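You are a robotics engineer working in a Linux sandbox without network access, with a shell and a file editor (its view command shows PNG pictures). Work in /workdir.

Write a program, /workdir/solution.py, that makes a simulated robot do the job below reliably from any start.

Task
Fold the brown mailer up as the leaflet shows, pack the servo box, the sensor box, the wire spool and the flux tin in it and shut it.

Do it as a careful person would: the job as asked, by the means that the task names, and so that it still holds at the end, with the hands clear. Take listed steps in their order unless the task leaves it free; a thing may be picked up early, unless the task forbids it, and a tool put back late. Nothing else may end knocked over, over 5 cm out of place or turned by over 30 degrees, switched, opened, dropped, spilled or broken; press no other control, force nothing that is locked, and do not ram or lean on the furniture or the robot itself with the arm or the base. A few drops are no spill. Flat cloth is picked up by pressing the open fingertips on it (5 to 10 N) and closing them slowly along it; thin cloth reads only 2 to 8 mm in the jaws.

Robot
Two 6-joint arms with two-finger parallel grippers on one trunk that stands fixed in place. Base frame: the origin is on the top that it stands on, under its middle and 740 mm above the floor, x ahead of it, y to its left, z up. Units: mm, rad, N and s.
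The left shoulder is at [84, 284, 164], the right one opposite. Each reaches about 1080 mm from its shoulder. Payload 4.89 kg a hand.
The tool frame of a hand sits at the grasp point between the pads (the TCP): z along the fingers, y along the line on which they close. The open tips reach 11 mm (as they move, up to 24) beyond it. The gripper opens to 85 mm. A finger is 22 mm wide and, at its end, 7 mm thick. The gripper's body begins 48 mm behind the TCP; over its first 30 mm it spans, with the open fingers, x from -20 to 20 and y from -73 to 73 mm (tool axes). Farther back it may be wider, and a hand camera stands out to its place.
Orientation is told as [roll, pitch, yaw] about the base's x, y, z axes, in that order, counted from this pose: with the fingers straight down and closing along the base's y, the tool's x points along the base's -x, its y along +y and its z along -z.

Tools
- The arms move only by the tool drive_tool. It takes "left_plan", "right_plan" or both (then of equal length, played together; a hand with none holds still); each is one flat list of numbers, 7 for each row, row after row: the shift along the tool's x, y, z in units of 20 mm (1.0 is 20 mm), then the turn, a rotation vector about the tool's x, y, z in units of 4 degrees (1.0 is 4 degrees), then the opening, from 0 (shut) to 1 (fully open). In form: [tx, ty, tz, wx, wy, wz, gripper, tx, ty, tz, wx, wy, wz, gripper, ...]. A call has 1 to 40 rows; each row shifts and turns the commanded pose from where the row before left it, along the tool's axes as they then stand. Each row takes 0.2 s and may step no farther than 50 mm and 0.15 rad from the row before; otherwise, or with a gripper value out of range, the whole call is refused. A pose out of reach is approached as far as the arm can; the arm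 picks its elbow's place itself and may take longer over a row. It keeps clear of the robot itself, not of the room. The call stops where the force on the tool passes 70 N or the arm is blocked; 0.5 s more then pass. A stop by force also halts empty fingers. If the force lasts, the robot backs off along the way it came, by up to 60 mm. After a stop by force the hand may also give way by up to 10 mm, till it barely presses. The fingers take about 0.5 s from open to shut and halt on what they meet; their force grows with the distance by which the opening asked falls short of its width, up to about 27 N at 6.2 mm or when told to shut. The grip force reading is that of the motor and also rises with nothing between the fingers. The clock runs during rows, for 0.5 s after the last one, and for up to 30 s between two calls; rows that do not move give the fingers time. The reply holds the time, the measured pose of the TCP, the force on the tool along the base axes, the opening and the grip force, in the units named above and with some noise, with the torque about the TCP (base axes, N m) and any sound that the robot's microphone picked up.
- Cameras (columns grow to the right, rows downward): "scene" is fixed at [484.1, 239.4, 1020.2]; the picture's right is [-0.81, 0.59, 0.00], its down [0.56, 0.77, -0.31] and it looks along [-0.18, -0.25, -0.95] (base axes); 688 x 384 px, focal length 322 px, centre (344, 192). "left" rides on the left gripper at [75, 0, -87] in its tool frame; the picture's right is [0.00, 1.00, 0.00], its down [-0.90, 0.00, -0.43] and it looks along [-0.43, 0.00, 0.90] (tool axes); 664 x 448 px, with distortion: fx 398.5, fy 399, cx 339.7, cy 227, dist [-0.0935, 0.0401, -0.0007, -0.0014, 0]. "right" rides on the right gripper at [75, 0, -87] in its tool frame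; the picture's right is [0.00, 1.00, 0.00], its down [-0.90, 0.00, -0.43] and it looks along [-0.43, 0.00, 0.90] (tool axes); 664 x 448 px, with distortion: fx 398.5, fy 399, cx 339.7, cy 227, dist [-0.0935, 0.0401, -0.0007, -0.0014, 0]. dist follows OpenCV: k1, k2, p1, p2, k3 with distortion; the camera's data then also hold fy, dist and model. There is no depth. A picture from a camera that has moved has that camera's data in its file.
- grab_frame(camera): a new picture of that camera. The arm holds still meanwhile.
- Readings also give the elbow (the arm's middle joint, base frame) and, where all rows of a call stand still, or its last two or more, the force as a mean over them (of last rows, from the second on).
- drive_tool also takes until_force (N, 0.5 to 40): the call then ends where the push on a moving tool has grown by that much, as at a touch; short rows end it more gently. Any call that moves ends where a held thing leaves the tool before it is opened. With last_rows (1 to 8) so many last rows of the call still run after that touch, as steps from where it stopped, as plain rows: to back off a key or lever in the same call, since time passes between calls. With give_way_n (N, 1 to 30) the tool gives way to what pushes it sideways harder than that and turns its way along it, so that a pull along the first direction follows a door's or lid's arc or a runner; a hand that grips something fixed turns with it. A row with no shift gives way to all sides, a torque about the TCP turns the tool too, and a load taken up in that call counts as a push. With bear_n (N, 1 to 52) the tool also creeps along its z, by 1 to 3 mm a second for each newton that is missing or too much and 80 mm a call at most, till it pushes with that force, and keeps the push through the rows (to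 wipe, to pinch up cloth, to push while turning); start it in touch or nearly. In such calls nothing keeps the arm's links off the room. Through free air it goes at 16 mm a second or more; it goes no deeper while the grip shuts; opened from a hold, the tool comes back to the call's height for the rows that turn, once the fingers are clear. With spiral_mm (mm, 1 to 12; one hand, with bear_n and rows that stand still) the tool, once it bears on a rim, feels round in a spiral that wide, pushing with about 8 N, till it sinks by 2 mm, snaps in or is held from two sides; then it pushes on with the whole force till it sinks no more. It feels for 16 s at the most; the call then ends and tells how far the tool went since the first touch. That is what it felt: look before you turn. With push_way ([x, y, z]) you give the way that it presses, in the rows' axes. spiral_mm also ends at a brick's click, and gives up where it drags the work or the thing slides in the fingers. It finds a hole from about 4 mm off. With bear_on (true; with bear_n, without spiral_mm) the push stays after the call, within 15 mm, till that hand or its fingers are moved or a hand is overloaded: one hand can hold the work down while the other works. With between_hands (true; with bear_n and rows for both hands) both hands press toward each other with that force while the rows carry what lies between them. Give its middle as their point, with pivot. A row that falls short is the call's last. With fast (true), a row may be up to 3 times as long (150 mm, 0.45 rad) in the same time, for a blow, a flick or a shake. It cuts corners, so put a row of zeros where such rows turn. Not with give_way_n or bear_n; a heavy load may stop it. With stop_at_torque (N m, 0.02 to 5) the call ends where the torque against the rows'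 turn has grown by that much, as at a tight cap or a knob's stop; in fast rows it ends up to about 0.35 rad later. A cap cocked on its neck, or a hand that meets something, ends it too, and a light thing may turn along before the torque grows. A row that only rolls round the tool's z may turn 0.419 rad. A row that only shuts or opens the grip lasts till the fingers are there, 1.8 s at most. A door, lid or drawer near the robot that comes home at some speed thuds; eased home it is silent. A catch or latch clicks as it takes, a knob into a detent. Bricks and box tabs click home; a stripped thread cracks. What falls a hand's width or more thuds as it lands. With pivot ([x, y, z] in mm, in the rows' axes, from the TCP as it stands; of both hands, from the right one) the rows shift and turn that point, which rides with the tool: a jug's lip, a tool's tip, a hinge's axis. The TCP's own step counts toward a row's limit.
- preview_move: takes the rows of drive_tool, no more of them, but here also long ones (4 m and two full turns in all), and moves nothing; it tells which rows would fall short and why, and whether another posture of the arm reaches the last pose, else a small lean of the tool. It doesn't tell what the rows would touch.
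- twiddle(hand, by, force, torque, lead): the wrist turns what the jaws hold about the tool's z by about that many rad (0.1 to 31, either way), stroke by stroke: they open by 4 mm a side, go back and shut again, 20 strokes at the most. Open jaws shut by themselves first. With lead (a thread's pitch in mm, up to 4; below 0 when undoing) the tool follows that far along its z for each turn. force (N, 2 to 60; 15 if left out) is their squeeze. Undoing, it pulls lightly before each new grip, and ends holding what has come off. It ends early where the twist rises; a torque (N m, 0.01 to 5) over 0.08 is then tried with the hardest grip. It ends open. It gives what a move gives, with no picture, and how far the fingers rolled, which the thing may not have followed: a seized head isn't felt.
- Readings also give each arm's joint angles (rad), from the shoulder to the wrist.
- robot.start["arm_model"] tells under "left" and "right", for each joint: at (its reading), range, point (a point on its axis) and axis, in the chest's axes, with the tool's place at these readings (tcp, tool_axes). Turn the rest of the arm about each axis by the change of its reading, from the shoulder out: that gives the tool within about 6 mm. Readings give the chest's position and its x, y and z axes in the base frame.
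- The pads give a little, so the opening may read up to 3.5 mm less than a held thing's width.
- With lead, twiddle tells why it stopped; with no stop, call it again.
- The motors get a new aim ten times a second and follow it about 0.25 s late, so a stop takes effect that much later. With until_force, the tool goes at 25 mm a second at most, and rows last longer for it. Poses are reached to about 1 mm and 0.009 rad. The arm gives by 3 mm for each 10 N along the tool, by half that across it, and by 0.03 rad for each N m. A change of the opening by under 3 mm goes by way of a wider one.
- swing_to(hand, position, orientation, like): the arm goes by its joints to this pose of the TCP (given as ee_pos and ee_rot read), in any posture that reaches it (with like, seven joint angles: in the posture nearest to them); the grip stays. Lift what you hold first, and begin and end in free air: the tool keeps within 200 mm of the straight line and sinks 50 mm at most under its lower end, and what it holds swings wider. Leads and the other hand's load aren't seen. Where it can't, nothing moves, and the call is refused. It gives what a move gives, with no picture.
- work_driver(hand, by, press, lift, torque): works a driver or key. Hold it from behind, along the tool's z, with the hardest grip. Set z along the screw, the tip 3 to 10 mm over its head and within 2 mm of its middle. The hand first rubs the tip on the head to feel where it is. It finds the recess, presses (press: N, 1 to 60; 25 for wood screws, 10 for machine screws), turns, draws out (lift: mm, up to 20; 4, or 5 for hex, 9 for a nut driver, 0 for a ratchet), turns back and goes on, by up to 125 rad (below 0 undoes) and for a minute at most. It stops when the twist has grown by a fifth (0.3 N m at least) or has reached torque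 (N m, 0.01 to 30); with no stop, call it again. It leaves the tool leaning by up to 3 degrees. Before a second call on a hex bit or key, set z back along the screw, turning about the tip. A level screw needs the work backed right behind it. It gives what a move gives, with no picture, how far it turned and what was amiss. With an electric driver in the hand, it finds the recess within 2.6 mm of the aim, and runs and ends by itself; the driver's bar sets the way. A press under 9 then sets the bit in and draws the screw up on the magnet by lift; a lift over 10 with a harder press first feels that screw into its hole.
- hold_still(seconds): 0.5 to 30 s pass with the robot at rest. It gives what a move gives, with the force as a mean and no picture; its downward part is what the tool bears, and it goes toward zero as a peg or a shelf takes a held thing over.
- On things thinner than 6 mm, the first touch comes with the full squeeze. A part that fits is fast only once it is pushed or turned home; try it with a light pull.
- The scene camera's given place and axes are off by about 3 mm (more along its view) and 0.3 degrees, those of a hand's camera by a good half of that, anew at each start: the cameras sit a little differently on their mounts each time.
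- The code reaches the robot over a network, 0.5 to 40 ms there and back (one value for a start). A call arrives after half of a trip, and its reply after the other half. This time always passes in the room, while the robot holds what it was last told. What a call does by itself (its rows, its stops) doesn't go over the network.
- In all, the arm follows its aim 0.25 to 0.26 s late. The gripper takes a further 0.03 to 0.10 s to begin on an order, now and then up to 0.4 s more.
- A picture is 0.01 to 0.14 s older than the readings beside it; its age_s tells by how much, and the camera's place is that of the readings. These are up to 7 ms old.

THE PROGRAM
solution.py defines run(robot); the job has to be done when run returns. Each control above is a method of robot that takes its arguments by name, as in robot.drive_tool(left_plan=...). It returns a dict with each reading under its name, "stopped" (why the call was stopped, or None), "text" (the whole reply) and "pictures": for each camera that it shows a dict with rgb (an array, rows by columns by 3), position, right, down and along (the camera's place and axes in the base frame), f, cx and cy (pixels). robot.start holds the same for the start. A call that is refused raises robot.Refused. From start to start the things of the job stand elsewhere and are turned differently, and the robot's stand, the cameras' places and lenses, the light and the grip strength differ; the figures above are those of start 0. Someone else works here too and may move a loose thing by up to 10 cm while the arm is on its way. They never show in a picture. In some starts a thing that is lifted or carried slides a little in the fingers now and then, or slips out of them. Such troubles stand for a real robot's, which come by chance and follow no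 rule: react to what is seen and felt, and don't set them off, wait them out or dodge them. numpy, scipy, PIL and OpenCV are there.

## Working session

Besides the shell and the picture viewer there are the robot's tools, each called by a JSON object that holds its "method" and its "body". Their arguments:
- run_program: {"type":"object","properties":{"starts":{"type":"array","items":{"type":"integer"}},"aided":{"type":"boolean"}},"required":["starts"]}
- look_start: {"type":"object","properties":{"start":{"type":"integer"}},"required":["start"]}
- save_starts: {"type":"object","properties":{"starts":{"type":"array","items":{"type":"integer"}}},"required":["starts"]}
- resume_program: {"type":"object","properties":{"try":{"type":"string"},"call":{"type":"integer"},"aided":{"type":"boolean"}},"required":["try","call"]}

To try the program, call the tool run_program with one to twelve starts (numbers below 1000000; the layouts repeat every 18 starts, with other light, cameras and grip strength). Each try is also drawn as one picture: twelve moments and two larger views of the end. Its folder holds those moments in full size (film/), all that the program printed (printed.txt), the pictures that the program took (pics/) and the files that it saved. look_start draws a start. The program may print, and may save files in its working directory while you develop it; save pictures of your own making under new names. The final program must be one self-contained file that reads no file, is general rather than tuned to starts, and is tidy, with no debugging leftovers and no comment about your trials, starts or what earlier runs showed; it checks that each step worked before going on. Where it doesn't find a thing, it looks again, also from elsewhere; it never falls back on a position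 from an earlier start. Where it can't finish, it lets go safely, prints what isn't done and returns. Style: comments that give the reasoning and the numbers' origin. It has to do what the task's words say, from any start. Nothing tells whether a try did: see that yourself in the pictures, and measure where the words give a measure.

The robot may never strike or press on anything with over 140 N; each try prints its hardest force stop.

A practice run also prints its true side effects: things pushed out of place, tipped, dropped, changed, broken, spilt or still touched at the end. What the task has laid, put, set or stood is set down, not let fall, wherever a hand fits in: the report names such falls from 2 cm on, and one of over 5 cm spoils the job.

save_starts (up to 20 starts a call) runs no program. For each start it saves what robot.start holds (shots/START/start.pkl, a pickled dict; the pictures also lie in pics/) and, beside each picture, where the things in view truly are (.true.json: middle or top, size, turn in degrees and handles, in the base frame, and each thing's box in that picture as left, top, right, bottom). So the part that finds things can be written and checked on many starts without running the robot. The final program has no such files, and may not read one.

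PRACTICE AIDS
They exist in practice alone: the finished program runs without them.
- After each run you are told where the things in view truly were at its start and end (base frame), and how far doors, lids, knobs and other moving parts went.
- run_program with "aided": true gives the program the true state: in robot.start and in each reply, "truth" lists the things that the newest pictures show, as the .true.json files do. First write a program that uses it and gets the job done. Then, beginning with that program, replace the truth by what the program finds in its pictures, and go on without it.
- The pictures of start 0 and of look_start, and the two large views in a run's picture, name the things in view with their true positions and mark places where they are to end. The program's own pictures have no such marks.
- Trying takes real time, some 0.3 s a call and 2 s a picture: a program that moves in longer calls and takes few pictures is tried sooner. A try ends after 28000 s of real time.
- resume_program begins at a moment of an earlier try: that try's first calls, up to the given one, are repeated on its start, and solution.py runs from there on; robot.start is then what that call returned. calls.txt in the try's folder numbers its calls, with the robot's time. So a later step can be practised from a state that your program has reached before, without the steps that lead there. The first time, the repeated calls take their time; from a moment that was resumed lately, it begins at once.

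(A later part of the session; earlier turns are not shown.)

```bash
cd /workdir && cat src/50_robot.py src/70_bench.py
```

```text
# ---------------------------------------------------------------------------- driving
class Arms:
    """The robot's controls in terms of poses in the base frame.

    drive_tool's rows step on from the pose last commanded, not from the measured one, so
    that pose is kept here; its distance from the measured one is what loads a contact."""

    def __init__(self, robot):
        self.robot, self.reply, self.clicks = robot, robot.start, 0
        self.carrying = None  # the hand that has one of the things to pack
        self.trail = {hand: collections.deque(maxlen=30) for hand in HANDS}  # the postures passed in travel
        self.aim = {hand: self.pose(hand) for hand in HANDS}
        self.opening = {hand: min(self.width(hand), FULL_OPENING) for hand in HANDS}

    def pose(self, hand):
        R = Rotation.from_euler("xyz", self.reply[hand + "_ee_rot"]).as_matrix() @ TOOL_DOWN
        return np.array(self.reply[hand + "_ee_pos"], float), R

    def joints(self, hand):
        return np.delete(self.reply[hand + "_joint angles"], 2)  # the third of the seven is a dummy

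    def width(self, hand):
        return self.reply[hand + "_gripper_width"]

    def force(self, hand):
        return np.array(self.reply.get(hand + "_mean force", self.reply[hand + "_force"]), float)

    def balls(self, hand):
        p, R, links = forward_kinematics(hand, self.joints(hand))
        grip, radii = place_gripper(p, R, min(self.width(hand), FULL_OPENING))
        return np.vstack([grip, links]), np.r_[radii, LINK_RADII]

    def drive(self, hand, poses, opening=None, step=45.0, rest=0, **options):
        """Go through the poses in straight lines, in rows of at most step mm, then stand
        for so many rows. Returns whether a touch that was asked for ended the move."""
        if opening is not None:
            self.opening[hand] = float(np.clip(opening, 0, FULL_OPENING))
        aims = self._row_aims(self.aim[hand], poses, step)
        aims += [aims[-1] if aims else self.aim[hand]] * rest
        while aims:
            batch = aims[:40]
            self.reply = self.robot.drive_tool(**self._plan(hand, batch), **options)
            self.aim[hand], stopped = batch[-1], self.reply["stopped"]
            self.clicks += self.reply["text"].count("click")
            # A leaning tool gives by up to 0.5 mm for each newton.
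            if not stopped and length(self.pose(hand)[0] - self.aim[hand][0]) < 15 + 0.5 * length(self.force(hand)):
                aims = aims[40:]
                continue
            other, other_aim = OTHER[hand], self.aim[OTHER[hand]]
            self.aim.update({h: self.pose(h) for h in (HANDS if stopped else [hand])})
            touched = stopped and "as much as was asked" in stopped
            harmless = stopped and "left the tool" in stopped and not self.carrying
            # A stop makes both arms settle where they are, which takes the push off a holding hand.
            if (touched or harmless) and length(other_aim[0] - self.aim[other][0]) > 2:
                self.drive(other, [other_aim], step=3)
            if touched:
                return True
            if not harmless:
                raise Trouble(f"the {hand} arm was stopped: {stopped}") if stopped else Cramped(f"the {hand} arm fell short")
            # Card that springs off the fingers is taken for a dropped thing: go on from there.
            row = re.search(r"row (\d+)", stopped)
            aims = self._row_aims(self.aim[hand], aims[(int(row[1]) if row else len(batch)) - 1:], max(step, 8))
        return False

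    def _plan(self, hand, aims):
        rows, grip = [], self.opening[hand] / FULL_OPENING
        for (p, R), (q, Q) in zip([self.aim[hand]] + aims, aims):
            rows += [*(R.T @ (q - p) / 20), *(Rotation.from_matrix(R.T @ Q).as_rotvec(degrees=True) / 4), grip]
        return {hand + "_plan": [float(x) for x in rows]}

    def vet(self, hand, poses):
        """Ask the robot beforehand, so that no move is broken off halfway."""
        if "fall short" in self.robot.preview_move(**self._plan(hand, poses))["text"]:
            raise Cramped(f"the {hand} arm would fall short")

    @staticmethod
    def _row_aims(start, poses, step):
        aims = [start]
        for q, Q in poses:
            p, R = aims[-1]
            twist = Rotation.from_matrix(R.T @ Q).as_rotvec()
            # Rows may be 50 mm and 0.15 rad long; slow rows also turn slowly.
            count = int(np.ceil(max(length(q - p) / step, length(twist) / min(0.14, 0.03 + step / 100), 1e-6)))
            aims += [(p + t * (q - p), R @ Rotation.from_rotvec(t * twist).as_matrix()) for t in np.arange(1, count + 1) / count]
        return aims[1:]

    def guarded(self, hand, poses, newtons, **options):
        """Drive, but never push harder than this."""
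        if self.drive(hand, poses, until_force=newtons, **options):
            raise Trouble(f"the {hand} hand met more than {newtons} N")

    def shift(self, hand, by, **options):
        p, R = self.aim[hand]
        return self.drive(hand, [(p + by, R)], **options)

    def follow(self, hand, path, opening=None, step=45.0, rest=0):
        """Drive along a path of postures."""
        poses = []
        self.trail[hand].extend(path)
        for a, b in zip(path, path[1:]):
            p, R, _ = forward_kinematics(hand, joint_line(a, b, 5))
            turned = Rotation.from_matrix(np.swapaxes(R[:-1], 1, 2) @ R[1:]).magnitude()
            rows = np.r_[0, np.cumsum(np.maximum(length(np.diff(p, axis=0)) / (0.88 * step), turned / 0.12))]
            marks = np.searchsorted(rows, np.linspace(0, rows[-1], int(rows[-1]) + 2)[1:] - 1e-9)
            poses += [(p[i], R[i]) for i in marks]
        self.drive(hand, poses, opening, step, rest)

    def wait(self, seconds):
        while seconds >= 0.5:
            self.reply = self.robot.hold_still(seconds=min(seconds, 30.0))
            self.clicks += self.reply["text"].count("click")
            seconds -= 30.0

    def picture(self, camera):
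        return self.robot.grab_frame(camera=camera)["pictures"][camera]


# ---------------------------------------------------------------------------- getting about
LOAD_RADIUS = np.array([42.0])  # round the middle of the pads, enough for any of the things to pack
HOMES = np.array(list(itertools.product((150.0, 300, 450), (-280, -420, -560), (330, 430))))  # for the right hand


class Bench:
    """The robot at its table: gets the hands about."""

    def __init__(self, robot):
        self.arms, self.rng = Arms(robot), np.random.default_rng(2)
        self.room = self.leaflet = self.mailer = self.holding = None

    def slack_function(self, hand, opening, alone=False):
        other = self.arms.balls(OTHER[hand])
        other = [part[-len(LINK_RADII):][FIXED_LINKS] for part in other] if alone else other
        card = list(self.mailer.slabs().values()) if self.mailer else []
        gripper = np.zeros(len(gripper_balls(opening)[1]), bool)
        moving, outer = ~np.r_[gripper, FIXED_LINKS], ~np.r_[gripper, LOW_LINKS]

        def slack_of(q):
            slack, balls, radii = self.room.arm_slack(hand, q, opening)
            if self.arms.carrying == hand:
                load = balls[..., :PAD_BALLS, :].mean(-2, keepdims=True)
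                slack = np.minimum(slack, slab_gap(card + self.room.things, load, LOAD_RADIUS))
            # Work may lie closer to the leaflet than travel should, so a lack of that gap counts for less.
            past_leaflet = slab_gap([self.leaflet], balls[..., outer, :], radii[outer]) - LEAFLET_GAP
            return np.minimum.reduce([slack, ball_gap(balls, radii, *other) - HANDS_GAP - 6 - self.room.caution,
                                      np.maximum(past_leaflet, past_leaflet / 4),
                                      slab_gap(card, balls[..., moving, :], radii[moving]) - 12])
        return slack_of

    def path_to(self, hand, p, R, opening, alone=False, detours=True):
        goal, reach = inverse_kinematics(hand, p, R)
        slack_of = self.slack_function(hand, max(opening, self.arms.opening[hand]), alone)
        if reach < 0 or slack_of(goal) < -12:
            return None
        return find_path(hand, self.arms.joints(hand), goal, slack_of, self.arms.trail[hand], detours)

    def travel(self, hand, p, R, opening):
        """Take a hand through free air to a pose; the other arm makes way if need be."""
        path = self.path_to(hand, p, R, opening)
        if path is None and not self.holding:
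            wanted = self.path_to(hand, p, R, opening, alone=True)
            if wanted:
                line = np.vstack([joint_line(a, b, 90) for a, b in zip(wanted, wanted[1:])])
                self.park(OTHER[hand], self.room.arm_slack(hand, line, opening, rough=True)[1:])
                path = self.path_to(hand, p, R, opening)
        if path is None:
            raise NoWay(f"the {hand} arm has no free way")
        self.arms.follow(hand, path, opening, rest=2)

    def park(self, hand, *keep_off):
        """Take an arm to the nearest posture that is well clear of some sets of balls."""
        arms = self.arms
        now, opening = arms.joints(hand), arms.opening[hand]
        balls = np.vstack([np.column_stack([b.reshape(-1, 3), np.resize(r, b.size // 3)]) for b, r in keep_off])
        balls = np.vstack([balls, balls + [0, 0, 70, 0]])  # an arm that hangs just over the other one boxes it in
        balls = balls[np.unique(np.round(balls / 25), axis=0, return_index=True)[1]]

        def gap_at(q):
            own, radii = self.room.arm_slack(hand, q, opening, rough=True)[1:]
            moving = length(own - ARM_BASE * MIRROR[hand] * [1, 1, 0.5]) > 125
            return ball_gap(own[moving], radii[moving], balls[:, :3], balls[:, 3])

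        if gap_at(now) > 45:
            return
        (p, R), rng, slack_of = arms.aim[hand], self.rng, self.slack_function(hand, opening)
        R = np.array([R, tool_axes(np.degrees(np.arctan2(R[1, 0], R[0, 0])))] * 150)
        p = p + rng.normal(size=(300, 3)) * [200, 200, 0] + EZ * rng.uniform(0, 350, (300, 1))
        for _ in range(5):
            q, reach = inverse_kinematics(hand, p, R)
            q = q[(reach > 0.05) & (slack_of(q) > 3)]
            gap = np.array([gap_at(posture) for posture in q])
            cost = length((q - now) * JOINT_SWEEP) + 8 * np.maximum(80 - gap, 0) + 15 * np.maximum(20 - slack_of(q), 0)
            for i in [i for i in np.argsort(cost) if gap[i] > HANDS_GAP + 15][:3]:
                path = find_path(hand, now, q[i], slack_of, arms.trail[hand])
                if path:
                    return arms.follow(hand, path)
            # Nothing nearby will do, so the search goes on round the clearest postures so far, and anywhere.
            q = q[np.argsort(-gap)[:15]].repeat(40, 0)
            q = np.vstack([q + 0.25 * rng.normal(size=q.shape), any_postures(rng, 2000, *JOINT_RANGE.T)])
            p, R, _ = forward_kinematics(hand, q)
        raise NoWay(f"the {hand} arm cannot make way")

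    def clear_away(self, hand, *keep_off):
        """Park an arm; if the other one has it boxed in, that one draws back first."""
        try:
            self.park(hand, *keep_off)
        except Trouble:
            balls, radii = self.arms.balls(hand)
            self.park(OTHER[hand], (balls, radii + 90))
            self.park(hand, *keep_off)

    def rise_over_leaflet(self, hand):
        """A hand may begin so close to the leaflet, even astride of its edge, that straight up is its only safe way."""
        lack = LEAFLET_SLOPE[2] + 2 * LEAFLET_GAP + tip_reach(FULL_OPENING) - self.arms.aim[hand][0][2]
        if lack > 0 and slab_gap([self.leaflet], *self.arms.balls(hand)) < 2 * LEAFLET_GAP:
            self.arms.shift(hand, lack * EZ, step=15)

    def go_home(self, hand):
        """Take an arm to a plain posture in open air on its own side, from which most ways are free."""
        arms, p = self.arms, HOMES * MIRROR[hand]
        q, reach = inverse_kinematics(hand, p, np.broadcast_to(TOOL_DOWN, (len(p), 3, 3)))
        slack_of = self.slack_function(hand, arms.opening[hand])
        slack = np.minimum(slack_of(q), 100 * reach)
        for i in np.argsort(-slack)[:2]:
            path = slack[i] > 0 and find_path(hand, arms.joints(hand), q[i], slack_of, arms.trail[hand])
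            if path:
                return arms.follow(hand, path)

    def swept(self, hand, move):
        return self.room.pose_slack(hand, *self.mailer.to_base(move.p, move.R), move.opening)[2:]
```

```bash
cd /workdir && cat src/74_work.py
```

```text
# ---------------------------------------------------------------------------- working
HOLD_FORCE, DRAG_FORCE = 37.0, 7.0
ENTRY_FORCE, JAM_FORCE = 8, 32  # a hand that comes in should meet nothing, and no crease takes more than 20 N
DRAG_SHARE, DRAG_STROKE = 0.75, 100.0  # the card follows the fingertips by only this share of their way
DRAG_GRIPS = [hold for hold in ON_FLOOR + ON_LID if hold.cost < 1.5 and abs(hold.p[3, 0] + 18 * hold.R[3, 0, 2]) < 5]
LEANS = (0, 15, -15, 30, -30, 45, -45)
Grasp = collections.namedtuple("Grasp", "merit hand grip opening")


class Worker(Lookout):
    """Carries moves out."""

    def __init__(self, robot):
        super().__init__(robot)
        self.grasp = None  # the last one with which a thing was taken
        self.barred = []  # places to which the mailer could not be slid from the present one

    def press(self, hand, way, newtons, farthest):
        """Go on that way, by so many mm at most, till the hand presses with this force."""
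        arms = self.arms
        z = arms.aim[hand][1][:, 2]
        give = 0.15 * (way + z * (z @ way))  # the arm gives 0.3 mm per N along the tool, half that across
        gone = 0.0
        while (missing := newtons + arms.force(hand) @ way) > 0.15 * newtons:
            if gone > farthest + (5 if missing < newtons / 2 else 0):
                raise Trouble(f"the {hand} hand met nothing to press on")
            step = give * missing if missing < newtons - 3 else way * min(2.5, newtons * give @ way)
            arms.shift(hand, step, step=2, rest=2)
            gone += length(step)

    def take_hold(self, hand, hold, *keep_off, newtons=HOLD_FORCE):
        """The other arm first gets clear of the hold and of some more sets of balls."""
        if self.holding == (hand, hold):
            try:
                return self.park(OTHER[hand], *keep_off) if keep_off else None
            except Trouble:
                pass
        self.let_go()
        arms = self.arms
        self.clear_away(OTHER[hand], self.swept(hand, hold), *keep_off)
        self.travel(hand, *hold.poses(self.mailer, entering=True)[0], hold.opening)
        self.glance(hand)
        poses, (p, R) = hold.poses(self.mailer, entering=True), hold.poses(self.mailer)[3]
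        arms.vet(hand, poses[1:] + [(p - (0 if hold.clamps else 0.3 * newtons) * EZ, R)])
        arms.drive(hand, poses[1:3], step=25, rest=1)
        arms.drive(hand, poses[3:], step=5, rest=2)
        self.holding = hand, hold
        if not hold.clamps:
            return self.press(hand, -EZ, newtons, 22)
        arms.drive(hand, [], 0, rest=4)
        if not 1.0 < arms.width(hand) < 14:
            raise Trouble("the fingers missed the card")
        if hold.entry[0] is not hold.p:
            arms.drive(hand, hold.poses(self.mailer)[3:], step=2)
            self.press(hand, -EZ, 7, 6)
            self.set_back_wall(hand)

    def set_back_wall(self, hand):
        """The hand that has a back ear in its jaws turns the wall till the pictures show it at BACK_HELD."""
        for _ in range(3):
            self.mailer = self.mailer.folded({"back": BACK_HELD})
            lid = self.mailer.folds["lid"]
            self.look(limits={"back": (78, 97), "lid": (lid - 8, lid + 8)}, keenness=0.6)
            lack = BACK_HELD - self.mailer.folds["back"]
            if abs(lack) < 1.7:
                return
            self.arms.drive(hand, [self.mailer.to_base(*with_back_wall(*self.in_mailer(hand), lack))], step=2, rest=2)
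        self.mailer = self.mailer.folded({"back": BACK_HELD})

    def let_go(self):
        if self.holding:
            hand, hold = self.holding
            way_out = self.swept(hand, hold)
            if ball_gap(*way_out, *self.arms.balls(OTHER[hand])).min() < HANDS_GAP + 6:
                with contextlib.suppress(Trouble):
                    self.park(OTHER[hand], way_out)
            poses, self.holding = hold.poses(self.mailer), None
            poses = [(p + (self.arms.aim[hand][0] - poses[3][0]) * [1, 1, 0], R) for p, R in poses]
            if hold.clamps:
                self.arms.drive(hand, [], hold.opening, rest=3)
            self.arms.drive(hand, poses[2:3], step=4)
            self.arms.drive(hand, poses[1::-1], step=30)

    def retreat(self):
        """After a step that went wrong, each hand leaves the card along its fingers, the holding one last."""
        arms, card = self.arms, list(self.mailer.slabs().values())
        for hand in HANDS:
            p, R = arms.aim[hand]
            if not (self.holding and self.holding[0] == hand) and min(slab_gap(card, *arms.balls(hand)), p[2] - 50) < 20:
                with contextlib.suppress(Trouble):
                    if not arms.opening[hand] and arms.width(hand) > 1 and arms.carrying != hand:
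                        arms.drive(hand, [], arms.width(hand) + 14, rest=3)
                    arms.drive(hand, [(p + 3 * EZ - 15 * R[:, 2], R)], step=4)
                    arms.drive(hand, [(p + 10 * EZ - 80 * R[:, 2], R)], step=15)
        with contextlib.suppress(Trouble):
            self.let_go()

    def in_mailer(self, hand):
        """A hand's aim in the mailer's frame."""
        p, R = self.arms.aim[hand]
        return self.mailer.from_base(p), self.mailer.axes.T @ R

    def slide(self, hand, grip, chain):
        """Slide the mailer over the table through a chain of places, or drag it a stroke along that."""
        if not grip.clamps:
            self.let_go()  # fingers that press as hard as a hold does would jam on the table
            chain = chain[np.r_[0, np.cumsum(length(np.diff(chain[:, :2], axis=0)))] < DRAG_STROKE]
            chain = chain[0] + (chain - chain[0]) / DRAG_SHARE
            p, axes = placed(chain, grip.p[[1, 3]])
            slack = self.room.pose_slack(hand, p, axes[:, None] @ grip.R[[1, 3]], grip.opening)[0].min(1)
            chain = chain[:max(np.cumprod(slack > -4).sum(), 2)]
        p, axes = placed(chain, grip.p)
        R, rims = axes @ grip.R[3], placed(chain, rim_points(self.mailer.folds))[0]
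        passed = self.room.pose_slack(hand, np.vstack([p[:, 3], p[-1]]), np.vstack([R, R[[-1] * 4]]), grip.opening)[2:]
        self.take_hold(hand, grip, passed, (rims, np.full(rims.shape[1], 10.0)), newtons=DRAG_FORCE)
        start, (held, held_axes) = self.mailer.place, self.in_mailer(hand)
        p, R = placed(chain, held[None])[0][:, 0], axes @ held_axes
        try:
            if grip.clamps:
                self.arms.drive(hand, zip(p + EZ, R), step=18)
                self.arms.drive(hand, [(p[-1], R[-1])], rest=1)
            else:
                self.arms.drive(hand, zip(p, R), step=2.5, rest=2)
        finally:  # the mailer has come along as far as the hand got
            p, R = self.arms.aim[hand]
            yaw = np.degrees(np.arctan2(*(R @ held_axes.T)[1::-1, 0]))
            place = np.r_[(p - turn(EZ, yaw) @ held)[:2], yaw]
            self.mailer = self.mailer.moved(*place if grip.clamps else start + DRAG_SHARE * (place - start) * [1, 1, 0])
        if not grip.clamps:
            self.let_go()
            self.look(place=12.0)

    def grips_to_slide(self):
        """The holds by which the mailer can be slid: first the plainest ones, then all."""
        folds = self.mailer.folds
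        if folds["front"] > 70:
            grips = ON_FRONT + [hold for s in SIDES if latched(folds, s) for hold in ON_DOUBLE_WALL[s]]
        else:
            grips = [grip for grip in DRAG_GRIPS if grip.p[3, 1] < LID_Y or folds["back"] < 5]
        grips = list(itertools.compress(grips, passable(usable(grips, [folds]))))
        plain = [grip for grip in grips if self.holding and grip is self.holding[1]
                 or grip.cost < 0.7 and (abs(grip.p[3, 0]) < 40 or abs(grip.p[3, 1]) < 10)]
        return [some for some in (plain, grips) if some]

    def make_room(self, task, hands=HANDS, elsewhere=False):
        """Slide the mailer to where the hands are less cramped at a task, and from where they can get it
        away again. Returns whether there was such a place."""
        def merit_at(place):
            if any(length((place - other) * SWEEP) < 80 for other in self.barred + [self.mailer.place] * elsewhere):
                return -np.inf
            return (task.staff(self.room, self.mailer.moved(*place), None, hands) or [-np.inf])[0] + roominess(self.room, place)

        def merit_with_exit(place):
            merit = merit_at(place)
            if np.isfinite(merit) and grips[0].clamps:
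                p, R = self.mailer.moved(*place).to_base(np.array([g.p for g in grips]), np.array([g.R for g in grips]))
                merit += comfort(max(self.room.pose_slack(hand, p, R, 36.0, True)[0].min(1).max() for hand in HANDS) - 8)
            return merit

        for grips in self.grips_to_slide():
            found = Places(self.room, self.mailer, grips, self.holding).best(merit_with_exit, task.ideal - 3)
            if found and found[0] > merit_at(self.mailer.place) + 1:
                self.barred.append(found[3][-1])
                self.slide(*found[1:])
                self.barred.clear()
                return True
        return False

    def prepare(self, task):
        """Bring the hands into place for a task. Returns the working hand and its move."""
        staffing = task.staff(self.room, self.mailer, self.holding)
        if staffing is None:
            raise NoWay("the hands cannot get at the mailer")
        _, hand, move, hold = staffing
        if hold:
            self.take_hold(OTHER[hand], hold)
        else:
            self.let_go()
            self.clear_away(OTHER[hand], self.swept(hand, move))
        self.travel(hand, *move.poses(self.mailer)[0], move.openings[0])
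        self.glance(hand)
        self.arms.vet(hand, move.poses(self.mailer)[1:])
        return hand, move

    def pick(self, hand, move):
        """Start a flat flap by the friction of the fingertips on its rim."""
        arms, mailer = self.arms, self.mailer
        poses = move.poses(mailer)
        (above, R), out = poses[1], mailer.axes @ move.out
        for newtons in move.newtons + np.array([0, 1, 2]):
            arms.drive(hand, poses[1:2], step=25, rest=3)
            # The tips have to bear lightly on the table to meet a rim that is only 3 mm high.
            arms.shift(hand, -EZ * (7.0 + min(arms.pose(hand)[0][2] - above[2], 1.5)), step=2, rest=2)
            arms.shift(hand, 0.3 * max(arms.force(hand)[2] - 1.5, 0) * EZ - 6 * out, step=3, rest=2)
            self.press(hand, -out, newtons, 16)
            start = arms.aim[hand][0] * [1, 1, 0] + EZ * (above[2] - 6)
            start, radius = start - out, move.radius - 0.3 * newtons
            angles = np.radians(np.r_[0:6:1.5, 6:move.angle:3, move.angle])
            arms.drive(hand, [(start + radius * ((np.cos(a) - 1) * out + np.sin(a) * EZ), R) for a in angles], rest=15)
            lifted = length(arms.force(hand)) > 1.8
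            arms.drive(hand, poses[3:], step=12)
            if lifted:
                return
        raise Trouble("the flap keeps slipping off the fingertips")

    def push(self, hand, move, dwell=0.0, tilt=0):
        """Push a flap over, hold it there while the crease takes its set, and ease it back. A side flap
        that lies flat is first laid on the fingertips by tilting the mailer."""
        poses = move.poses(self.mailer)
        self.arms.guarded(hand, poses[1:2], ENTRY_FORCE, step=25)
        if tilt:
            holder = self.holding[0]
            level = self.arms.aim[holder]
            self.arms.drive(holder, [self.mailer.to_base(*tilted(*self.in_mailer(holder), tilt))], step=3)
            self.arms.drive(hand, poses[2:3], step=8)
            self.arms.drive(holder, [level], step=3)
        self.arms.guarded(hand, poses[2:move.peak + 1], JAM_FORCE, step=8, rest=1)
        self.arms.wait(dwell)
        self.arms.drive(hand, poses[move.peak + 1:-1], step=12)
        self.arms.drive(hand, poses[-1:], step=30)

    def roll(self, hand, move):
        """Roll a side flap in, squeeze it against the outer wall till its tabs drop into their slots, and press it home.
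        Returns whether they were heard to click."""
        arms, poses = self.arms, move.poses(self.mailer)
        clicks = arms.clicks
        arms.guarded(hand, poses[1:2], ENTRY_FORCE, step=25)
        for opening, keys in itertools.groupby(range(2, move.peak + 1), lambda k: move.openings[k]):
            arms.drive(hand, [poses[k] for k in keys], opening, step=7, rest=1)
        arms.wait(3)
        (first, R), (last, _), rubbed, above, top, away = poses[-6:]
        astride = move.openings[-6]
        arms.drive(hand, [(first, R)], astride, step=5, rest=2)
        # The hand follows the closing fingers, so that the outer one stays on its wall.
        for asked in [*np.arange(astride - 7, 0, -7), 0, 0]:
            width = max(asked, arms.width(hand) - 7, 10)
            arms.drive(hand, [(last + (first - last) * (width - 11) / (astride - 11), R)], asked, rest=2)
        arms.drive(hand, [rubbed], step=2, rest=2)
        if arms.clicks == clicks:
            arms.shift(hand, -4 * EZ, step=2, rest=2)
        # Easing off slowly gives the tabs time to drop.
        for asked in (7, 10.2, ASTRIDE):
            arms.drive(hand, [], asked, rest=3)
        arms.drive(hand, [above], step=20)
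        arms.drive(hand, [top], 0, step=4, rest=2)
        arms.shift(hand, -14 * EZ, step=2, rest=2, until_force=25)
        arms.wait(2)
        arms.drive(hand, [above], step=5)
        arms.drive(hand, [away], step=25)
        return arms.clicks > clicks

    def bend(self, hand, move, dwell):
        """Grip a flap, turn it, and let it go where it comes to rest."""
        arms, poses = self.arms, move.poses(self.mailer)
        arms.drive(hand, poses[1:3], step=20, rest=1)
        arms.drive(hand, [], 0, rest=4)
        arms.drive(hand, poses[3:move.peak + 1], step=6)
        arms.wait(dwell)
        arms.drive(hand, poses[move.peak + 1:-2], step=6)
        arms.drive(hand, [], move.openings[-1], rest=3)
        arms.drive(hand, poses[-2:], step=20)

    def tuck_in(self, hand, move):
        """Swing the lid over, feel the tuck flap in behind the front wall, and press the lid down."""
        arms, poses = self.arms, move.poses(self.mailer)
        arms.guarded(hand, poses[1:2], ENTRY_FORCE, step=25)
        arms.drive(hand, poses[2:-6], step=6, rest=1)
        for deeper in (0, 3, 6):
            entry = [(p + deeper * self.mailer.axes @ [0, 0.85, -0.5], R) for p, R in poses[-7:-4]]
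            arms.drive(hand, entry[:1], step=3, rest=1)
            if not arms.drive(hand, entry[1:], step=3, rest=1, until_force=10):
                break
        arms.drive(hand, poses[-4:-3], step=4, rest=1)
        self._press_lid(hand, poses[-3:-1], poses[-1])

    def try_lid(self, hand, move):
        """Feel whether the lid is right down, which the pictures show poorly. One that is not is pressed."""
        above, near, probe, home = move.poses(self.mailer)
        self.arms.drive(hand, [near], step=20, rest=1)
        proud = self.arms.drive(hand, [probe], step=2, rest=2, until_force=2.5)
        if proud:
            self._press_lid(hand, [home], above)
        else:
            self.arms.drive(hand, [above], step=25)
        return not proud

    def _press_lid(self, hand, poses, away):
        arms = self.arms
        arms.drive(hand, poses + [(poses[-1][0] - 8 * EZ, poses[-1][1])], step=3, rest=2, until_force=18)
        self.press(hand, -EZ, 12, 12)
        arms.wait(12)
        arms.shift(hand, 8 * EZ, step=1.5)
        arms.drive(hand, [away], step=20)

    def best_grasp(self, thing, grips, hands=HANDS):
        """The best Grasp among some grips, or None."""
        near = [other.slab() for other in self.things if other.name != thing.name and other.place is not None]
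        near += standing(self.mailer.slabs()).values()
        room, options = copy.copy(self.room), []
        room.things = [self.leaflet]
        for hand, width, spare in itertools.product(hands, {grip[2] for grip in grips}, (20, 9)):
            some = [grip for grip in grips if grip[2] == width]
            p, R = (np.array(part)[:, None] for part in zip(*[thing.gripped(*grip) for grip in some]))
            way_in = p - np.array([0, 30, 65, 100])[:, None] * R[..., 2]
            slack, q, balls, radii = room.pose_slack(hand, way_in, R.repeat(4, 1), width + spare)
            merits = (comfort(slack.min(1) + 2) + comfort(3 * (slab_gap(near, balls, radii).min(1) + 3)) + spare / 10
                      - length((q[:, -1] - self.arms.joints(hand)) * JOINT_SWEEP) / 600)
            options += [Grasp(merit - abs(grip[1]) / 15, hand, grip, width + spare)
                        for merit, grip in zip(merits, some) if np.isfinite(merit)]
        return max(options, default=None)

    def pick_up(self, thing, grips, hand):
        """The thing is sought once more from just above it."""
        arms = self.arms
        for _ in range(3):
            grasp, was = self.best_grasp(thing, grips, [hand]), thing.place
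            if grasp is None:
                raise Surprise(f"the {thing.name} is out of this hand's reach")
            p, R = thing.gripped(*grasp.grip)
            above = p - 100 * R[:, 2]
            passed = self.room.pose_slack(hand, np.array([p, above]), np.array([R, R]), grasp.opening)[2:]
            self.clear_away(OTHER[hand], passed)
            self.travel(hand, above, R, grasp.opening)
            # A thing that was missed at a place and then found there after all is only washed out by glare.
            if not self.note_things(self.view(hand), [thing]) and length(thing.missed_at - was[:2]) > 6:
                thing.missed_at = was[:2]
                raise Surprise(f"the {thing.name} does not show where it was")
            if length((thing.place - was)[:2]) < 8 and abs(thing.place[2] - was[2]) < 10:
                break
        p, R = thing.gripped(*grasp.grip)
        arms.drive(hand, [(p - 35 * R[:, 2], R)], step=25)
        if arms.drive(hand, [(p, R)], step=5, rest=1, until_force=8):
            raise Surprise(f"a finger came down on the {thing.name}")
        arms.drive(hand, [], 0, rest=4)
        self.grasp, arms.carrying = grasp, hand
        self.check_load(thing)
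        arms.drive(hand, [(p + 10 * EZ, R)], step=5)
        arms.drive(hand, [(p + 10 * EZ - 60 * R[:, 2], R)], step=20)

    def set_down(self, thing):
        """Set the thing that a hand carries down at its place on the board or the table."""
        arms, (_, hand, grip, opening) = self.arms, self.grasp
        p, R = thing.gripped(*grip)
        self.travel(hand, p + 10 * EZ - 75 * R[:, 2], R, 0)
        self.check_load(thing)
        arms.drive(hand, [(p + 28 * EZ, R)], step=15)
        arms.drive(hand, [(p - 8 * EZ, R)], step=3, until_force=3)
        if arms.pose(hand)[0][2] > p[2] + 12:
            arms.shift(hand, 60 * EZ, step=15)
            raise Surprise(f"something is in the way of the {thing.name}")
        arms.carrying = None
        arms.drive(hand, [], opening, rest=3)
        arms.drive(hand, [(p - 100 * R[:, 2], R)], step=15, rest=2)

    def unload(self):
        """Set a carried thing down on whatever lies under it."""
        arms, hand = self.arms, self.arms.carrying
        if hand:
            arms.shift(hand, -EZ * (arms.aim[hand][0][2] - 15), step=5, until_force=3)
            arms.carrying = None
            arms.drive(hand, [], self.grasp.opening, rest=3)
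            arms.shift(hand, 80 * EZ, step=15)

    def bring_out(self, thing, again):
        """A thing close to an arm's foot or to a wall can only be taken by a leaning hand. It is
        moved to a free spot nearby, from which it can be taken upright."""
        view = self.view_points(thing.slab().origin + ring(120, 0, 8), (380, 460))
        self.note_things(view, [other for other in self.things if not other.packed])
        for other in self.things:
            if other.place is None:
                self.search(other)
        some = [grip for grip in thing.grips(LEANS) if not again or self.rng.random() < 0.5]  # a new try is to differ
        grasp, best = self.best_grasp(thing, some) or self.best_grasp(thing, thing.grips(LEANS)), (-np.inf, None)
        if grasp is None:
            raise NoWay(f"no hand gets at the {thing.name}")
        about = [other.slab() for other in self.things if other is not thing and other.place is not None]
        about += list(self.mailer.slabs().values())
        for shift in self.rng.normal(size=(400, 3)) * [1, 1, 0.6] * np.linspace(60, 220, 400)[:, None]:
            moved = copy.copy(thing)
            moved.place = thing.place + shift
            middle = moved.place * [1, 1, 0]
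            around = middle + ring(LOAD_RADIUS[0], 0, 8)
            feet = {self.support(point) for point in around}
            level = feet in ({0.0}, {BOARD_TOP}) and self.room.on_table(around).min() > 20
            if level and slab_gap(about, middle[None] + 10 * EZ, LOAD_RADIUS) > 8:
                moved.foot = feet.pop()
                grasps = self.best_grasp(moved, [grasp.grip], [grasp.hand]), self.best_grasp(moved, thing.grips())
                if all(grasps):
                    best = max(best, (sum(g.merit for g in grasps) - length(shift) / 100, moved), key=lambda spot: spot[0])
            if best[0] > -1:
                break
        if best[1] is None:
            raise Trouble(f"there is no free spot for the {thing.name}")
        self.pick_up(thing, [grasp.grip], grasp.hand)
        self.set_down(best[1])
        thing.place, thing.foot = best[1].place, best[1].foot
        self.note_things(self.view(grasp.hand), [thing])

    def check_load(self, thing):
        if abs(self.arms.width(self.grasp.hand) - self.grasp.grip[2]) > 4:
            self.arms.carrying = None
            raise Surprise(f"the {thing.name} is not in the fingers")

    def stow(self, hand, move, thing):
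        """Lower a thing till it stands on the floor, and let go of it."""
        arms = self.arms
        while True:
            self.travel(hand, *move.poses(self.mailer)[0], 0)
            self.check_load(thing)
            try:
                view = self.glance(hand)
                break
            except Surprise:
                self.look(place=8.0)
        slid = thing.slide_in(view, *arms.pose(hand))
        poses = [(p - slid * R[:, 0], R) for p, R in move.poses(self.mailer)]
        arms.drive(hand, poses[1:2], step=20)
        if not arms.drive(hand, poses[2:3], step=5, until_force=4):
            arms.shift(hand, -12 * EZ, step=2, until_force=3)
        if arms.pose(hand)[0][2] > poses[3][0][2] + 12:
            raise Surprise(f"something is in the way of the {thing.name}")
        arms.carrying = None
        arms.drive(hand, [], move.opening, rest=3)
        thing.place, thing.foot = self.spot_for(thing), CARD
        arms.shift(hand, 10 * EZ, step=5)
        arms.drive(hand, poses[:1], step=20, rest=2)
        if not self.note_things(self.view(hand), [thing]):
            with contextlib.suppress(Trouble):  # it was felt to stand on the floor, so it is there unless it shows elsewhere
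                self.search(thing)
```

```bash
cd /workdir && cat src/20_arm.py src/40_plan.py
```

```text
# ---------------------------------------------------------------------------- the arms
# Link lengths and joint ranges are those of robot.start["arm_model"]. The left arm is
# the right one's mirror image, so the formulas are written for the right one.
ARM_BASE = np.array([60.0, -420.0, 164.0])
UPPER_ARM, FOREARM, SIDE_STEP, WRIST_STEP, WRIST_TO_TCP = 425.0, 392.0, 134.0, 100.0, 242.0
JOINT_RANGE = np.array([[-2.967, 2.967], [-1.658, 1.954], [0.035, 2.862],
                        [-1.151, 4.764], [-2.967, 2.967], [-3.054, 3.054]])
MIRROR = {"right": np.ones(3), "left": np.array([1.0, -1.0, 1.0])}
FULL_OPENING, FOOT_RADIUS = 85.0, 75.0


def _arm_plane(q1):
    zero = np.zeros_like(q1)
    return (np.stack([np.cos(q1), np.sin(q1), zero], -1),
            np.stack([-np.sin(q1), np.cos(q1), zero], -1))


def _dot(a, b):
    return np.einsum("...i,...i", a, b)


def inverse_kinematics(hand, p, R):
    """Joint angles (elbow up) for arrays of TCP poses, and the slack that is left to the
    nearest joint stop or stretched posture (rad; below 0 if the pose is out of reach)."""
    m = MIRROR[hand]
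    x, z = R[..., 0] * m, R[..., 2] * m
    w = p * m - WRIST_TO_TCP * z - ARM_BASE
    radius = np.hypot(w[..., 0], w[..., 1])
    q1 = np.arctan2(w[..., 1], w[..., 0]) - np.arcsin(SIDE_STEP / np.maximum(radius, 140))
    out, side = _arm_plane(q1)
    q5 = np.arccos(np.clip(_dot(z, side), -1, 1))
    pitch = np.arctan2(-_dot(z, out), -z[..., 2])
    step = out * np.cos(pitch)[..., None] - EZ * np.sin(pitch)[..., None]
    q6 = np.arctan2(_dot(x, np.cross(step, z)), -_dot(x, step))
    a, b = _dot(w - WRIST_STEP * step, out), (w - WRIST_STEP * step)[..., 2]
    cos3 = (a * a + b * b - UPPER_ARM ** 2 - FOREARM ** 2) / (2 * UPPER_ARM * FOREARM)
    q3 = np.arccos(np.clip(cos3, -1, 1))
    q2 = np.arctan2(a, b) - np.arctan2(FOREARM * np.sin(q3), UPPER_ARM + FOREARM * np.cos(q3))
    q = np.stack([q1, q2, q3, q2 + q3 - pitch, q5, q6], -1)
    return q, np.minimum(joint_slack(q), (radius - 175) / 100)


def joint_slack(q):
    stops = np.minimum(q - JOINT_RANGE[:, 0], JOINT_RANGE[:, 1] - q).min(-1) - 0.06
    # With a straight elbow or wrist, or the wrist over the shoulder, small tool steps need fast joints.
    _, q2, q3, q4, q5, _ = np.moveaxis(q, -1, 0)
    outward = UPPER_ARM * np.sin(q2) + FOREARM * np.sin(q2 + q3) + WRIST_STEP * np.cos(q2 + q3 - q4)
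    return np.minimum.reduce([stops, q3 - 0.4, 1.2 - np.abs(q5 - np.pi / 2), (outward - 50) / 100])


# The links are wrapped in balls: (link, place along it from 0 to 1, radius). Those at the joints
# are as big as preview_move shows the robot to count them.
LINK_BALLS = ([("foot", t, 72) for t in (0.15, 0.55, 1)] + [("shoulder", 0.5, 72), ("shoulder", 1.05, 82)]
              + [("upper", t, 52) for t in np.linspace(0.15, 0.85, 6)]
              + [("elbow", -0.03, 80), ("elbow", 0.45, 60), ("elbow", 0.9, 60)]
              + [("fore", t, 42) for t in np.linspace(0.15, 0.87, 7)]
              + [("wrist1", -0.02, 64), ("wrist1", 0.45, 45), ("wrist1", 1, 45)]
              + [("wrist2", t, 45) for t in (-0.25, 0.4, 1)]
              + [("flange", t, 44) for t in (-0.15, 0.5)])
LINK_RADII = np.array([r for _, _, r in LINK_BALLS], float)
LINK_NAMES = np.array([name for name, _, _ in LINK_BALLS])
LINK_ENDS = {"foot": (0, 1), "shoulder": (1, 2), "upper": (2, 3), "elbow": (3, 4), "fore": (4, 5),
             "wrist1": (5, 6), "wrist2": (6, 7), "flange": (7, 8)}
LINK_WEIGHTS = np.array([(1 - t) * np.eye(9)[LINK_ENDS[name][0]] + t * np.eye(9)[LINK_ENDS[name][1]]
                         for name, t, _ in LINK_BALLS])
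LOW_LINKS = np.isin(LINK_NAMES, ("foot", "shoulder", "upper"))
FIXED_LINKS = LINK_NAMES == "foot"
WRIST_LINKS = np.isin(LINK_NAMES, ("wrist1", "wrist2", "flange"))


def forward_kinematics(hand, q):
    """TCP position, tool axes and the centres of the link balls for arrays of joint angles."""
    q2, q3, q4, q5, q6 = (q[..., i, None] for i in range(1, 6))
    out, side = _arm_plane(q[..., 0])
    pitch = q2 + q3 - q4
    step = out * np.cos(pitch) - EZ * np.sin(pitch)
    z = side * np.cos(q5) - (out * np.sin(pitch) + EZ * np.cos(pitch)) * np.sin(q5)
    x = np.cross(step, z) * np.sin(q6) - step * np.cos(q6)
    base = ARM_BASE + 0 * out
    shoulder = base + 138 * side
    upper_end = shoulder + UPPER_ARM * (out * np.sin(q2) + EZ * np.cos(q2))
    elbow = upper_end - 131 * side
    wrist1 = elbow + FOREARM * (out * np.sin(q2 + q3) + EZ * np.cos(q2 + q3))
    wrist2 = wrist1 + 127 * side
    wrist3 = wrist2 + WRIST_STEP * step
    balls = LINK_WEIGHTS @ np.stack([base * [1, 1, 0], base, shoulder, upper_end, elbow, wrist1, wrist2, wrist3,
                                     wrist3 + 100 * z], -2)
    m = MIRROR[hand]
    x, z, p = x * m, z * m, (wrist3 + WRIST_TO_TCP * z) * m
    return p, np.stack([x, np.cross(z, x), z], -1), balls * m


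def tip_reach(opening):
    """How far the fingertips stand beyond the TCP: they swing on links 57 mm long, from
    11 mm when open to 24 mm when shut."""
    return 10.9 + (np.sqrt(57.15 ** 2 - (opening / 2 - 4.9) ** 2) - 43.04) * 0.942


PAD_BALLS = 12  # the first balls of the gripper are its pads, which are meant to touch things


@functools.lru_cache(64)
def gripper_balls(opening):
    """Centres (tool axes) and radii of balls that wrap the gripper and its camera."""
    y, e = opening / 2, tip_reach(opening)
    swing = 0.8 * (1 - opening / FULL_OPENING)
    knuckle = np.array([0, 30.6 + 31.5 * np.cos(swing), -84 + 28 * np.sin(swing), 14])
    heel = np.array([0, y + 24, e - 58, 13])
    finger = [(x, y + dy, e - back, r) for dy, back, r in ((3, 4.5, 4.5), (7, 15, 7), (7, 30, 8))
              for x in (r - 11, 11 - r)]
    finger += [(0, y + 15, e - 47, 13.5), heel, (heel + knuckle) / 2, knuckle]
    finger += [(x, (y + 21) / 2, (e - 122) / 2, 12) for x in (-8, 8)] + [(0, 22, -84, 20)]
    balls = [(x, s * across, z, r) for x, across, z, r in finger for s in (-1, 1)]
    balls += [(0, 0, -68, 18), (0, 0, -120, 41), (0, 0, -160, 42), (-40, 0, -92, 21), (-40, 0, -112, 21),
              (80, 0, -92, 23), (52, 0, -112, 15)]
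    balls = np.array(balls, float)
    return balls[:, :3], balls[:, 3]


@functools.lru_cache(64)
def rough_gripper_balls(opening):
    """A few bigger balls, for first siftings."""
    y = opening / 2
    balls = np.array([(0, s * across, z, r) for s in (-1, 1) for across, z, r in ((y + 5, -8, 13), (y / 2 + 32, -58, 20))]
                     + [(0, 0, -115, 43), (0, 0, -160, 42), (-38, 0, -102, 23), (80, 0, -92, 23)], float)
    return balls[:, :3], balls[:, 3]


def place_gripper(p, R, opening, rough=False):
    centres, radii = (rough_gripper_balls if rough else gripper_balls)(opening)
    return p[..., None, :] + centres @ np.swapaxes(R, -1, -2), radii


def ball_gap(a, ra, b, rb):
    """Least gap between two sets of balls (their leading dimensions broadcast)."""
    # One product gives all the squared distances: (a, a.a, 1) times (-2b, 1, b.b).
    left, right = np.ones(a.shape[:-1] + (5,), np.float32), np.ones(b.shape[:-2] + (5, b.shape[-2]), np.float32)
    left[..., :3], left[..., 3] = a, _dot(a, a)
    right[..., :3, :], right[..., 4, :] = -2 * np.swapaxes(b, -1, -2), _dot(b, b)
    gaps = (left.reshape(-1, 5) @ right).reshape(a.shape[:-1] + rb.shape) if b.ndim == 2 else left @ right
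    gaps = np.sqrt(np.abs(gaps, out=gaps), out=gaps).reshape(gaps.shape[:-2] + (len(ra) * len(rb),))
    gaps -= (ra[:, None] + rb).astype(np.float32).ravel()
    return gaps.min(-1).astype(float)


# ---------------------------------------------------------------------------- keeping clear
# Gaps to be kept (mm). The robot stops an arm short of its own parts, so these need more
# room than the contact alone would.
ROOM_GAP, CARD_GAP, SELF_GAP, HANDS_GAP = 15.0, 3.0, 18.0, 14.0
LEAFLET_GAP = 32.0  # for hands in travel: its upper corners are known to about 15 mm only
CEILING = 930.0  # the arms stay below the scene camera where it hangs over the table

# The camera mast between the arms: a foot and a bracket (balls), and a pole that leans backward.
MAST_FOOT = np.array([(0, 0, 20, 54), (0, 0, 60, 40), (-60, 0, 95, 32), (-20, 0, 95, 32), (25, 0, 95, 32)], float)
POLE_START, POLE_WAY, POLE_RADIUS = np.array([-12.0, 0, 110]), unit([-0.245, 0, 1]), 22.0
# The part of an arm that cannot make way for the other one.
SHOULDER = np.array([(*ARM_BASE[:2], 40, FOOT_RADIUS), (*ARM_BASE, 95)])
POLE_DEPTH = 7.0  # the robot counts the pole as deeper toward the back than it looks


def mast_gap(centres, radii):
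    offset = centres - POLE_START
    offset = offset - np.maximum(offset @ POLE_WAY, 0)[..., None] * POLE_WAY
    pole = length(offset - offset[..., :1].clip(-POLE_DEPTH, 0) * EX) - POLE_RADIUS - radii
    return np.minimum(pole.min(-1), ball_gap(centres, radii, MAST_FOOT[:, :3], MAST_FOOT[:, 3]))


def shoulder_block(points):
    """From 0 to 1: how far some points stand in the circle that a shoulder sweeps (216 mm wide of its axis,
    100 mm above the table). An arm cannot turn past them."""
    high = points[points[:, 2] > 85]
    nearest = np.hypot(high[:, 0] - ARM_BASE[0], np.abs(high[:, 1]) + ARM_BASE[1]).min(initial=np.inf)
    return np.clip((240 - nearest) / 15, 0, 1)


class Room:
    """The table top, the walls, and the things that stand on the table, all as slabs."""

    def __init__(self, table, walls, things, turns):
        self.table, self.walls, self.things = table, walls, things
        self.caution = 0.0  # added to the gaps to the robot's own parts, which the robot itself watches too
        self.turn_range = {hand: self._turn_range(hand, turns[hand]) for hand in HANDS}

    def _turn_range(self, hand, now):
        """How far an arm can turn either way from its present angle till its shoulder meets something. It cannot get beyond."""
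        angles, shoulder = np.arange(-3, 3.1, 0.03), LINK_NAMES == "shoulder"
        links = forward_kinematics(hand, np.outer(angles, np.eye(6)[0]))[2]
        blocked = slab_gap(self.things, links[:, shoulder], LINK_RADII[shoulder]) < ROOM_GAP / 2
        now = angles[np.argmin(np.abs(angles - now) + 10 * blocked)]
        return angles[blocked & (angles < now)].max(initial=-np.inf), angles[blocked & (angles > now)].min(initial=np.inf)

    def on_table(self, points):
        """How far points lie inside the table's edges."""
        return (self.table.offsets - ((points - self.table.origin) @ self.table.axes[:, :2]) @ self.table.normals.T).min(-1)

    def card_slack(self, points):
        """By how much arrays of the mailer's rim points keep more than the due gap to what stands about.
        Flat card passes under the feet of the mast and the arms."""
        radii = np.full(points.shape[-2], ROOM_GAP * 0.8)
        slack = slab_gap(self.walls + self.things, points, radii)
        raised = points.reshape(-1, len(radii), 3)[0, :, 2] > 2 * CARD
        if not raised.any():
            return slack
        points, radii = points[..., raised, :], radii[raised]
        feet = np.hypot(points[..., 0] - ARM_BASE[0], np.abs(points[..., 1]) + ARM_BASE[1]) - FOOT_RADIUS - radii
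        return np.minimum.reduce([slack, feet.min(-1), mast_gap(points, radii)])

    def arm_slack(self, hand, q, opening, rough=False):
        """By how much arrays of postures keep more than the due gaps to the room and to the
        arm's own links (mm); also their balls, those of the gripper first."""
        p, R, links = forward_kinematics(hand, q)
        grip, grip_radii = place_gripper(p, R, opening, rough)
        balls, radii = np.concatenate([grip, links], -2), np.r_[grip_radii, LINK_RADII]
        none = np.zeros(len(grip_radii), bool)
        moving, low, far = ~np.r_[none, FIXED_LINKS], np.r_[none, LOW_LINKS], np.r_[~none, WRIST_LINKS]
        moving_balls, moving_radii, self_gap = balls[..., moving, :], radii[moving], SELF_GAP + self.caution
        overturned = np.abs(q[..., 0] - q[..., 0].clip(*self.turn_range[hand]))
        slack = np.minimum.reduce([
            slab_gap(self.walls, moving_balls, moving_radii) - ROOM_GAP,
            slab_gap(self.things, moving_balls, moving_radii) - ROOM_GAP / 2,
            (moving_balls[..., 2] - moving_radii)[..., 4 if rough else PAD_BALLS:].min(-1) - CARD_GAP,
            mast_gap(moving_balls, moving_radii) - ROOM_GAP - self.caution,
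            ball_gap(moving_balls, moving_radii, SHOULDER[:, :3] * MIRROR[OTHER[hand]], SHOULDER[:, 3]) - self_gap,
            ball_gap(balls[..., far, :], radii[far], balls[..., low, :], radii[low]) - self_gap,
            CEILING - (moving_balls[..., 2] + moving_radii).max(-1),
            np.where(overturned > 0, -200 * overturned, np.inf),
            100 * joint_slack(q)])
        return slack, balls, radii

    def pose_slack(self, hand, p, R, opening, rough=False):
        q, reach = inverse_kinematics(hand, p, R)
        slack, balls, radii = self.arm_slack(hand, q, opening, rough)
        return np.minimum(slack, 100 * reach), q, balls, radii


# Roughly how far (mm) the outermost part moves when each joint turns by 1 rad.
JOINT_SWEEP = np.array([700.0, 750, 550, 300, 260, 110])


def joint_line(a, b, spacing):
    steps = int(np.ceil(length((b - a) * JOINT_SWEEP) / spacing)) + 1
    return a + np.linspace(0, 1, steps + 1)[:, None] * (b - a)


def any_postures(rng, count, low, high):
    """Random postures of any stretch, with the hand more or less downward and the first and last joints between two postures'."""
    q = rng.uniform([low[0], -1.3, 0.5, -1.0, 0.7, low[5]], [high[0], 0.9, 2.7, 1.0, 2.45, high[5]], (count, 6))
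    q[:, 3] += q[:, 1] + q[:, 2]
    return q[joint_slack(q) > 0]


class Route:
    """The search for a chain of straight lines in joint space from start to goal, along which slack_of stays positive."""

    def __init__(self, hand, start, goal, slack_of):
        self.hand, self.ends, self.slack_of = hand, np.array([start, goal]), slack_of
        self.end_slack, self.rng = np.minimum(slack_of(self.ends) - 1, 0), np.random.default_rng(0)

    def free(self, q):
        """An end that is in a tight spot may be left or entered as long as it gets no tighter, and soon wider."""
        beyond = np.maximum(length((q[..., None, :] - self.ends) * JOINT_SWEEP) - 140, 0)
        return self.slack_of(q) >= (self.end_slack + beyond / 5).min(-1).clip(max=0)

    def clear(self, a, b):
        line = joint_line(a, b, 14)
        return self.free(line[::6]).all() and self.free(line).all()

    def near_postures(self, count, spread):
        """Random postures above and beside the straight way."""
        rng, (start, goal) = self.rng, self.ends
        p, R, _ = forward_kinematics(self.hand, start + rng.uniform(-0.3, 1.3, (count, 1)).clip(0, 1) * (goal - start))
        p = p + rng.normal(size=(count, 3)) * 60 * spread + EZ * rng.uniform(0, 200, (count, 1))
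        R = Rotation.from_rotvec(rng.normal(size=(count, 3)) * 0.15 * spread).as_matrix() @ R
        q, reach = inverse_kinematics(self.hand, p, R)
        return q[reach > 0]

    def by_stopovers(self):
        """A lazy road map: the shortest chain of stopovers is tried, and its blocked legs are struck out."""
        q = self.near_postures(120, 1.0)
        nodes, tried = np.vstack([self.ends, q[self.slack_of(q) > 5]]), set()
        cost = length((nodes[:, None] - nodes) * JOINT_SWEEP) + 60
        for _ in range(120):
            before = dijkstra(cost, indices=1, return_predecessors=True)[1]
            if before[0] < 0:
                break
            chain = [0]
            while chain[-1] != 1:
                chain.append(before[chain[-1]])
            for i, j in zip(chain, chain[1:]):
                if (i, j) not in tried and not self.clear(nodes[i], nodes[j]):
                    cost[i, j] = cost[j, i] = 0
                    break
                tried.add((i, j))
            else:
                return list(nodes[chain])
        return None

    def by_trees(self, trail):
        """A tree of paths grows from each end toward random postures, till the two can be joined. Out of
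        a tight corner the way back is often the only one, so the first tree begins with the arm's trail."""
        def nearest(tree, q):
            distances = length((q[:, None] - np.array([path[-1] for path in tree])) * JOINT_SWEEP)
            return [tree[i] for i in distances.argmin(1)], distances.min(1)

        trees = [[self.ends[0]]], [[self.ends[1]]]
        for q in reversed(trail):
            if self.clear(trees[0][-1][-1], q):
                trees[0].append(trees[0][-1] + [q])
        wider = np.array([0.7, 0, 0, 0, 0, 1.5])
        bounds = self.ends.min(0) - wider, self.ends.max(0) + wider
        for side in (0, 1) * 25:
            aims = np.vstack([self.near_postures(20, 2.0), any_postures(self.rng, 25, *bounds)])
            paths, distances = nearest(trees[side], aims)
            tips = np.array([path[-1] for path in paths])
            lines = tips[:, None] + np.arange(1, 21)[:, None] * ((aims - tips) * 14 / distances[:, None])[:, None]
            steps = np.cumprod(self.free(lines), axis=1).sum(1)
            grown = [path + [line[count - 2]] for path, line, count in zip(paths, lines, steps) if count > 3]
            trees[side].extend(grown)
            others, distances = nearest(trees[1 - side], np.array([path[-1] for path in grown]).reshape(-1, 6))
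            for i in np.argsort(distances)[:8]:
                if self.clear(grown[i][-1], others[i][-1]):
                    return self.straightened((grown[i] + others[i][::-1])[::1 - 2 * side])
        return None

    def straightened(self, path):
        if len(path) < 3:
            return path
        last = next((k for k in range(len(path) - 1, 1, -1) if self.clear(path[0], path[k])), 1)
        return path[:1] + self.straightened(path[last:])


def find_path(hand, start, goal, slack_of, trail, detours=True):
    route = Route(hand, start, goal, slack_of)
    if route.clear(start, goal):
        return [start, goal]
    return (route.by_stopovers() or route.by_trees(trail)) if detours else None
```

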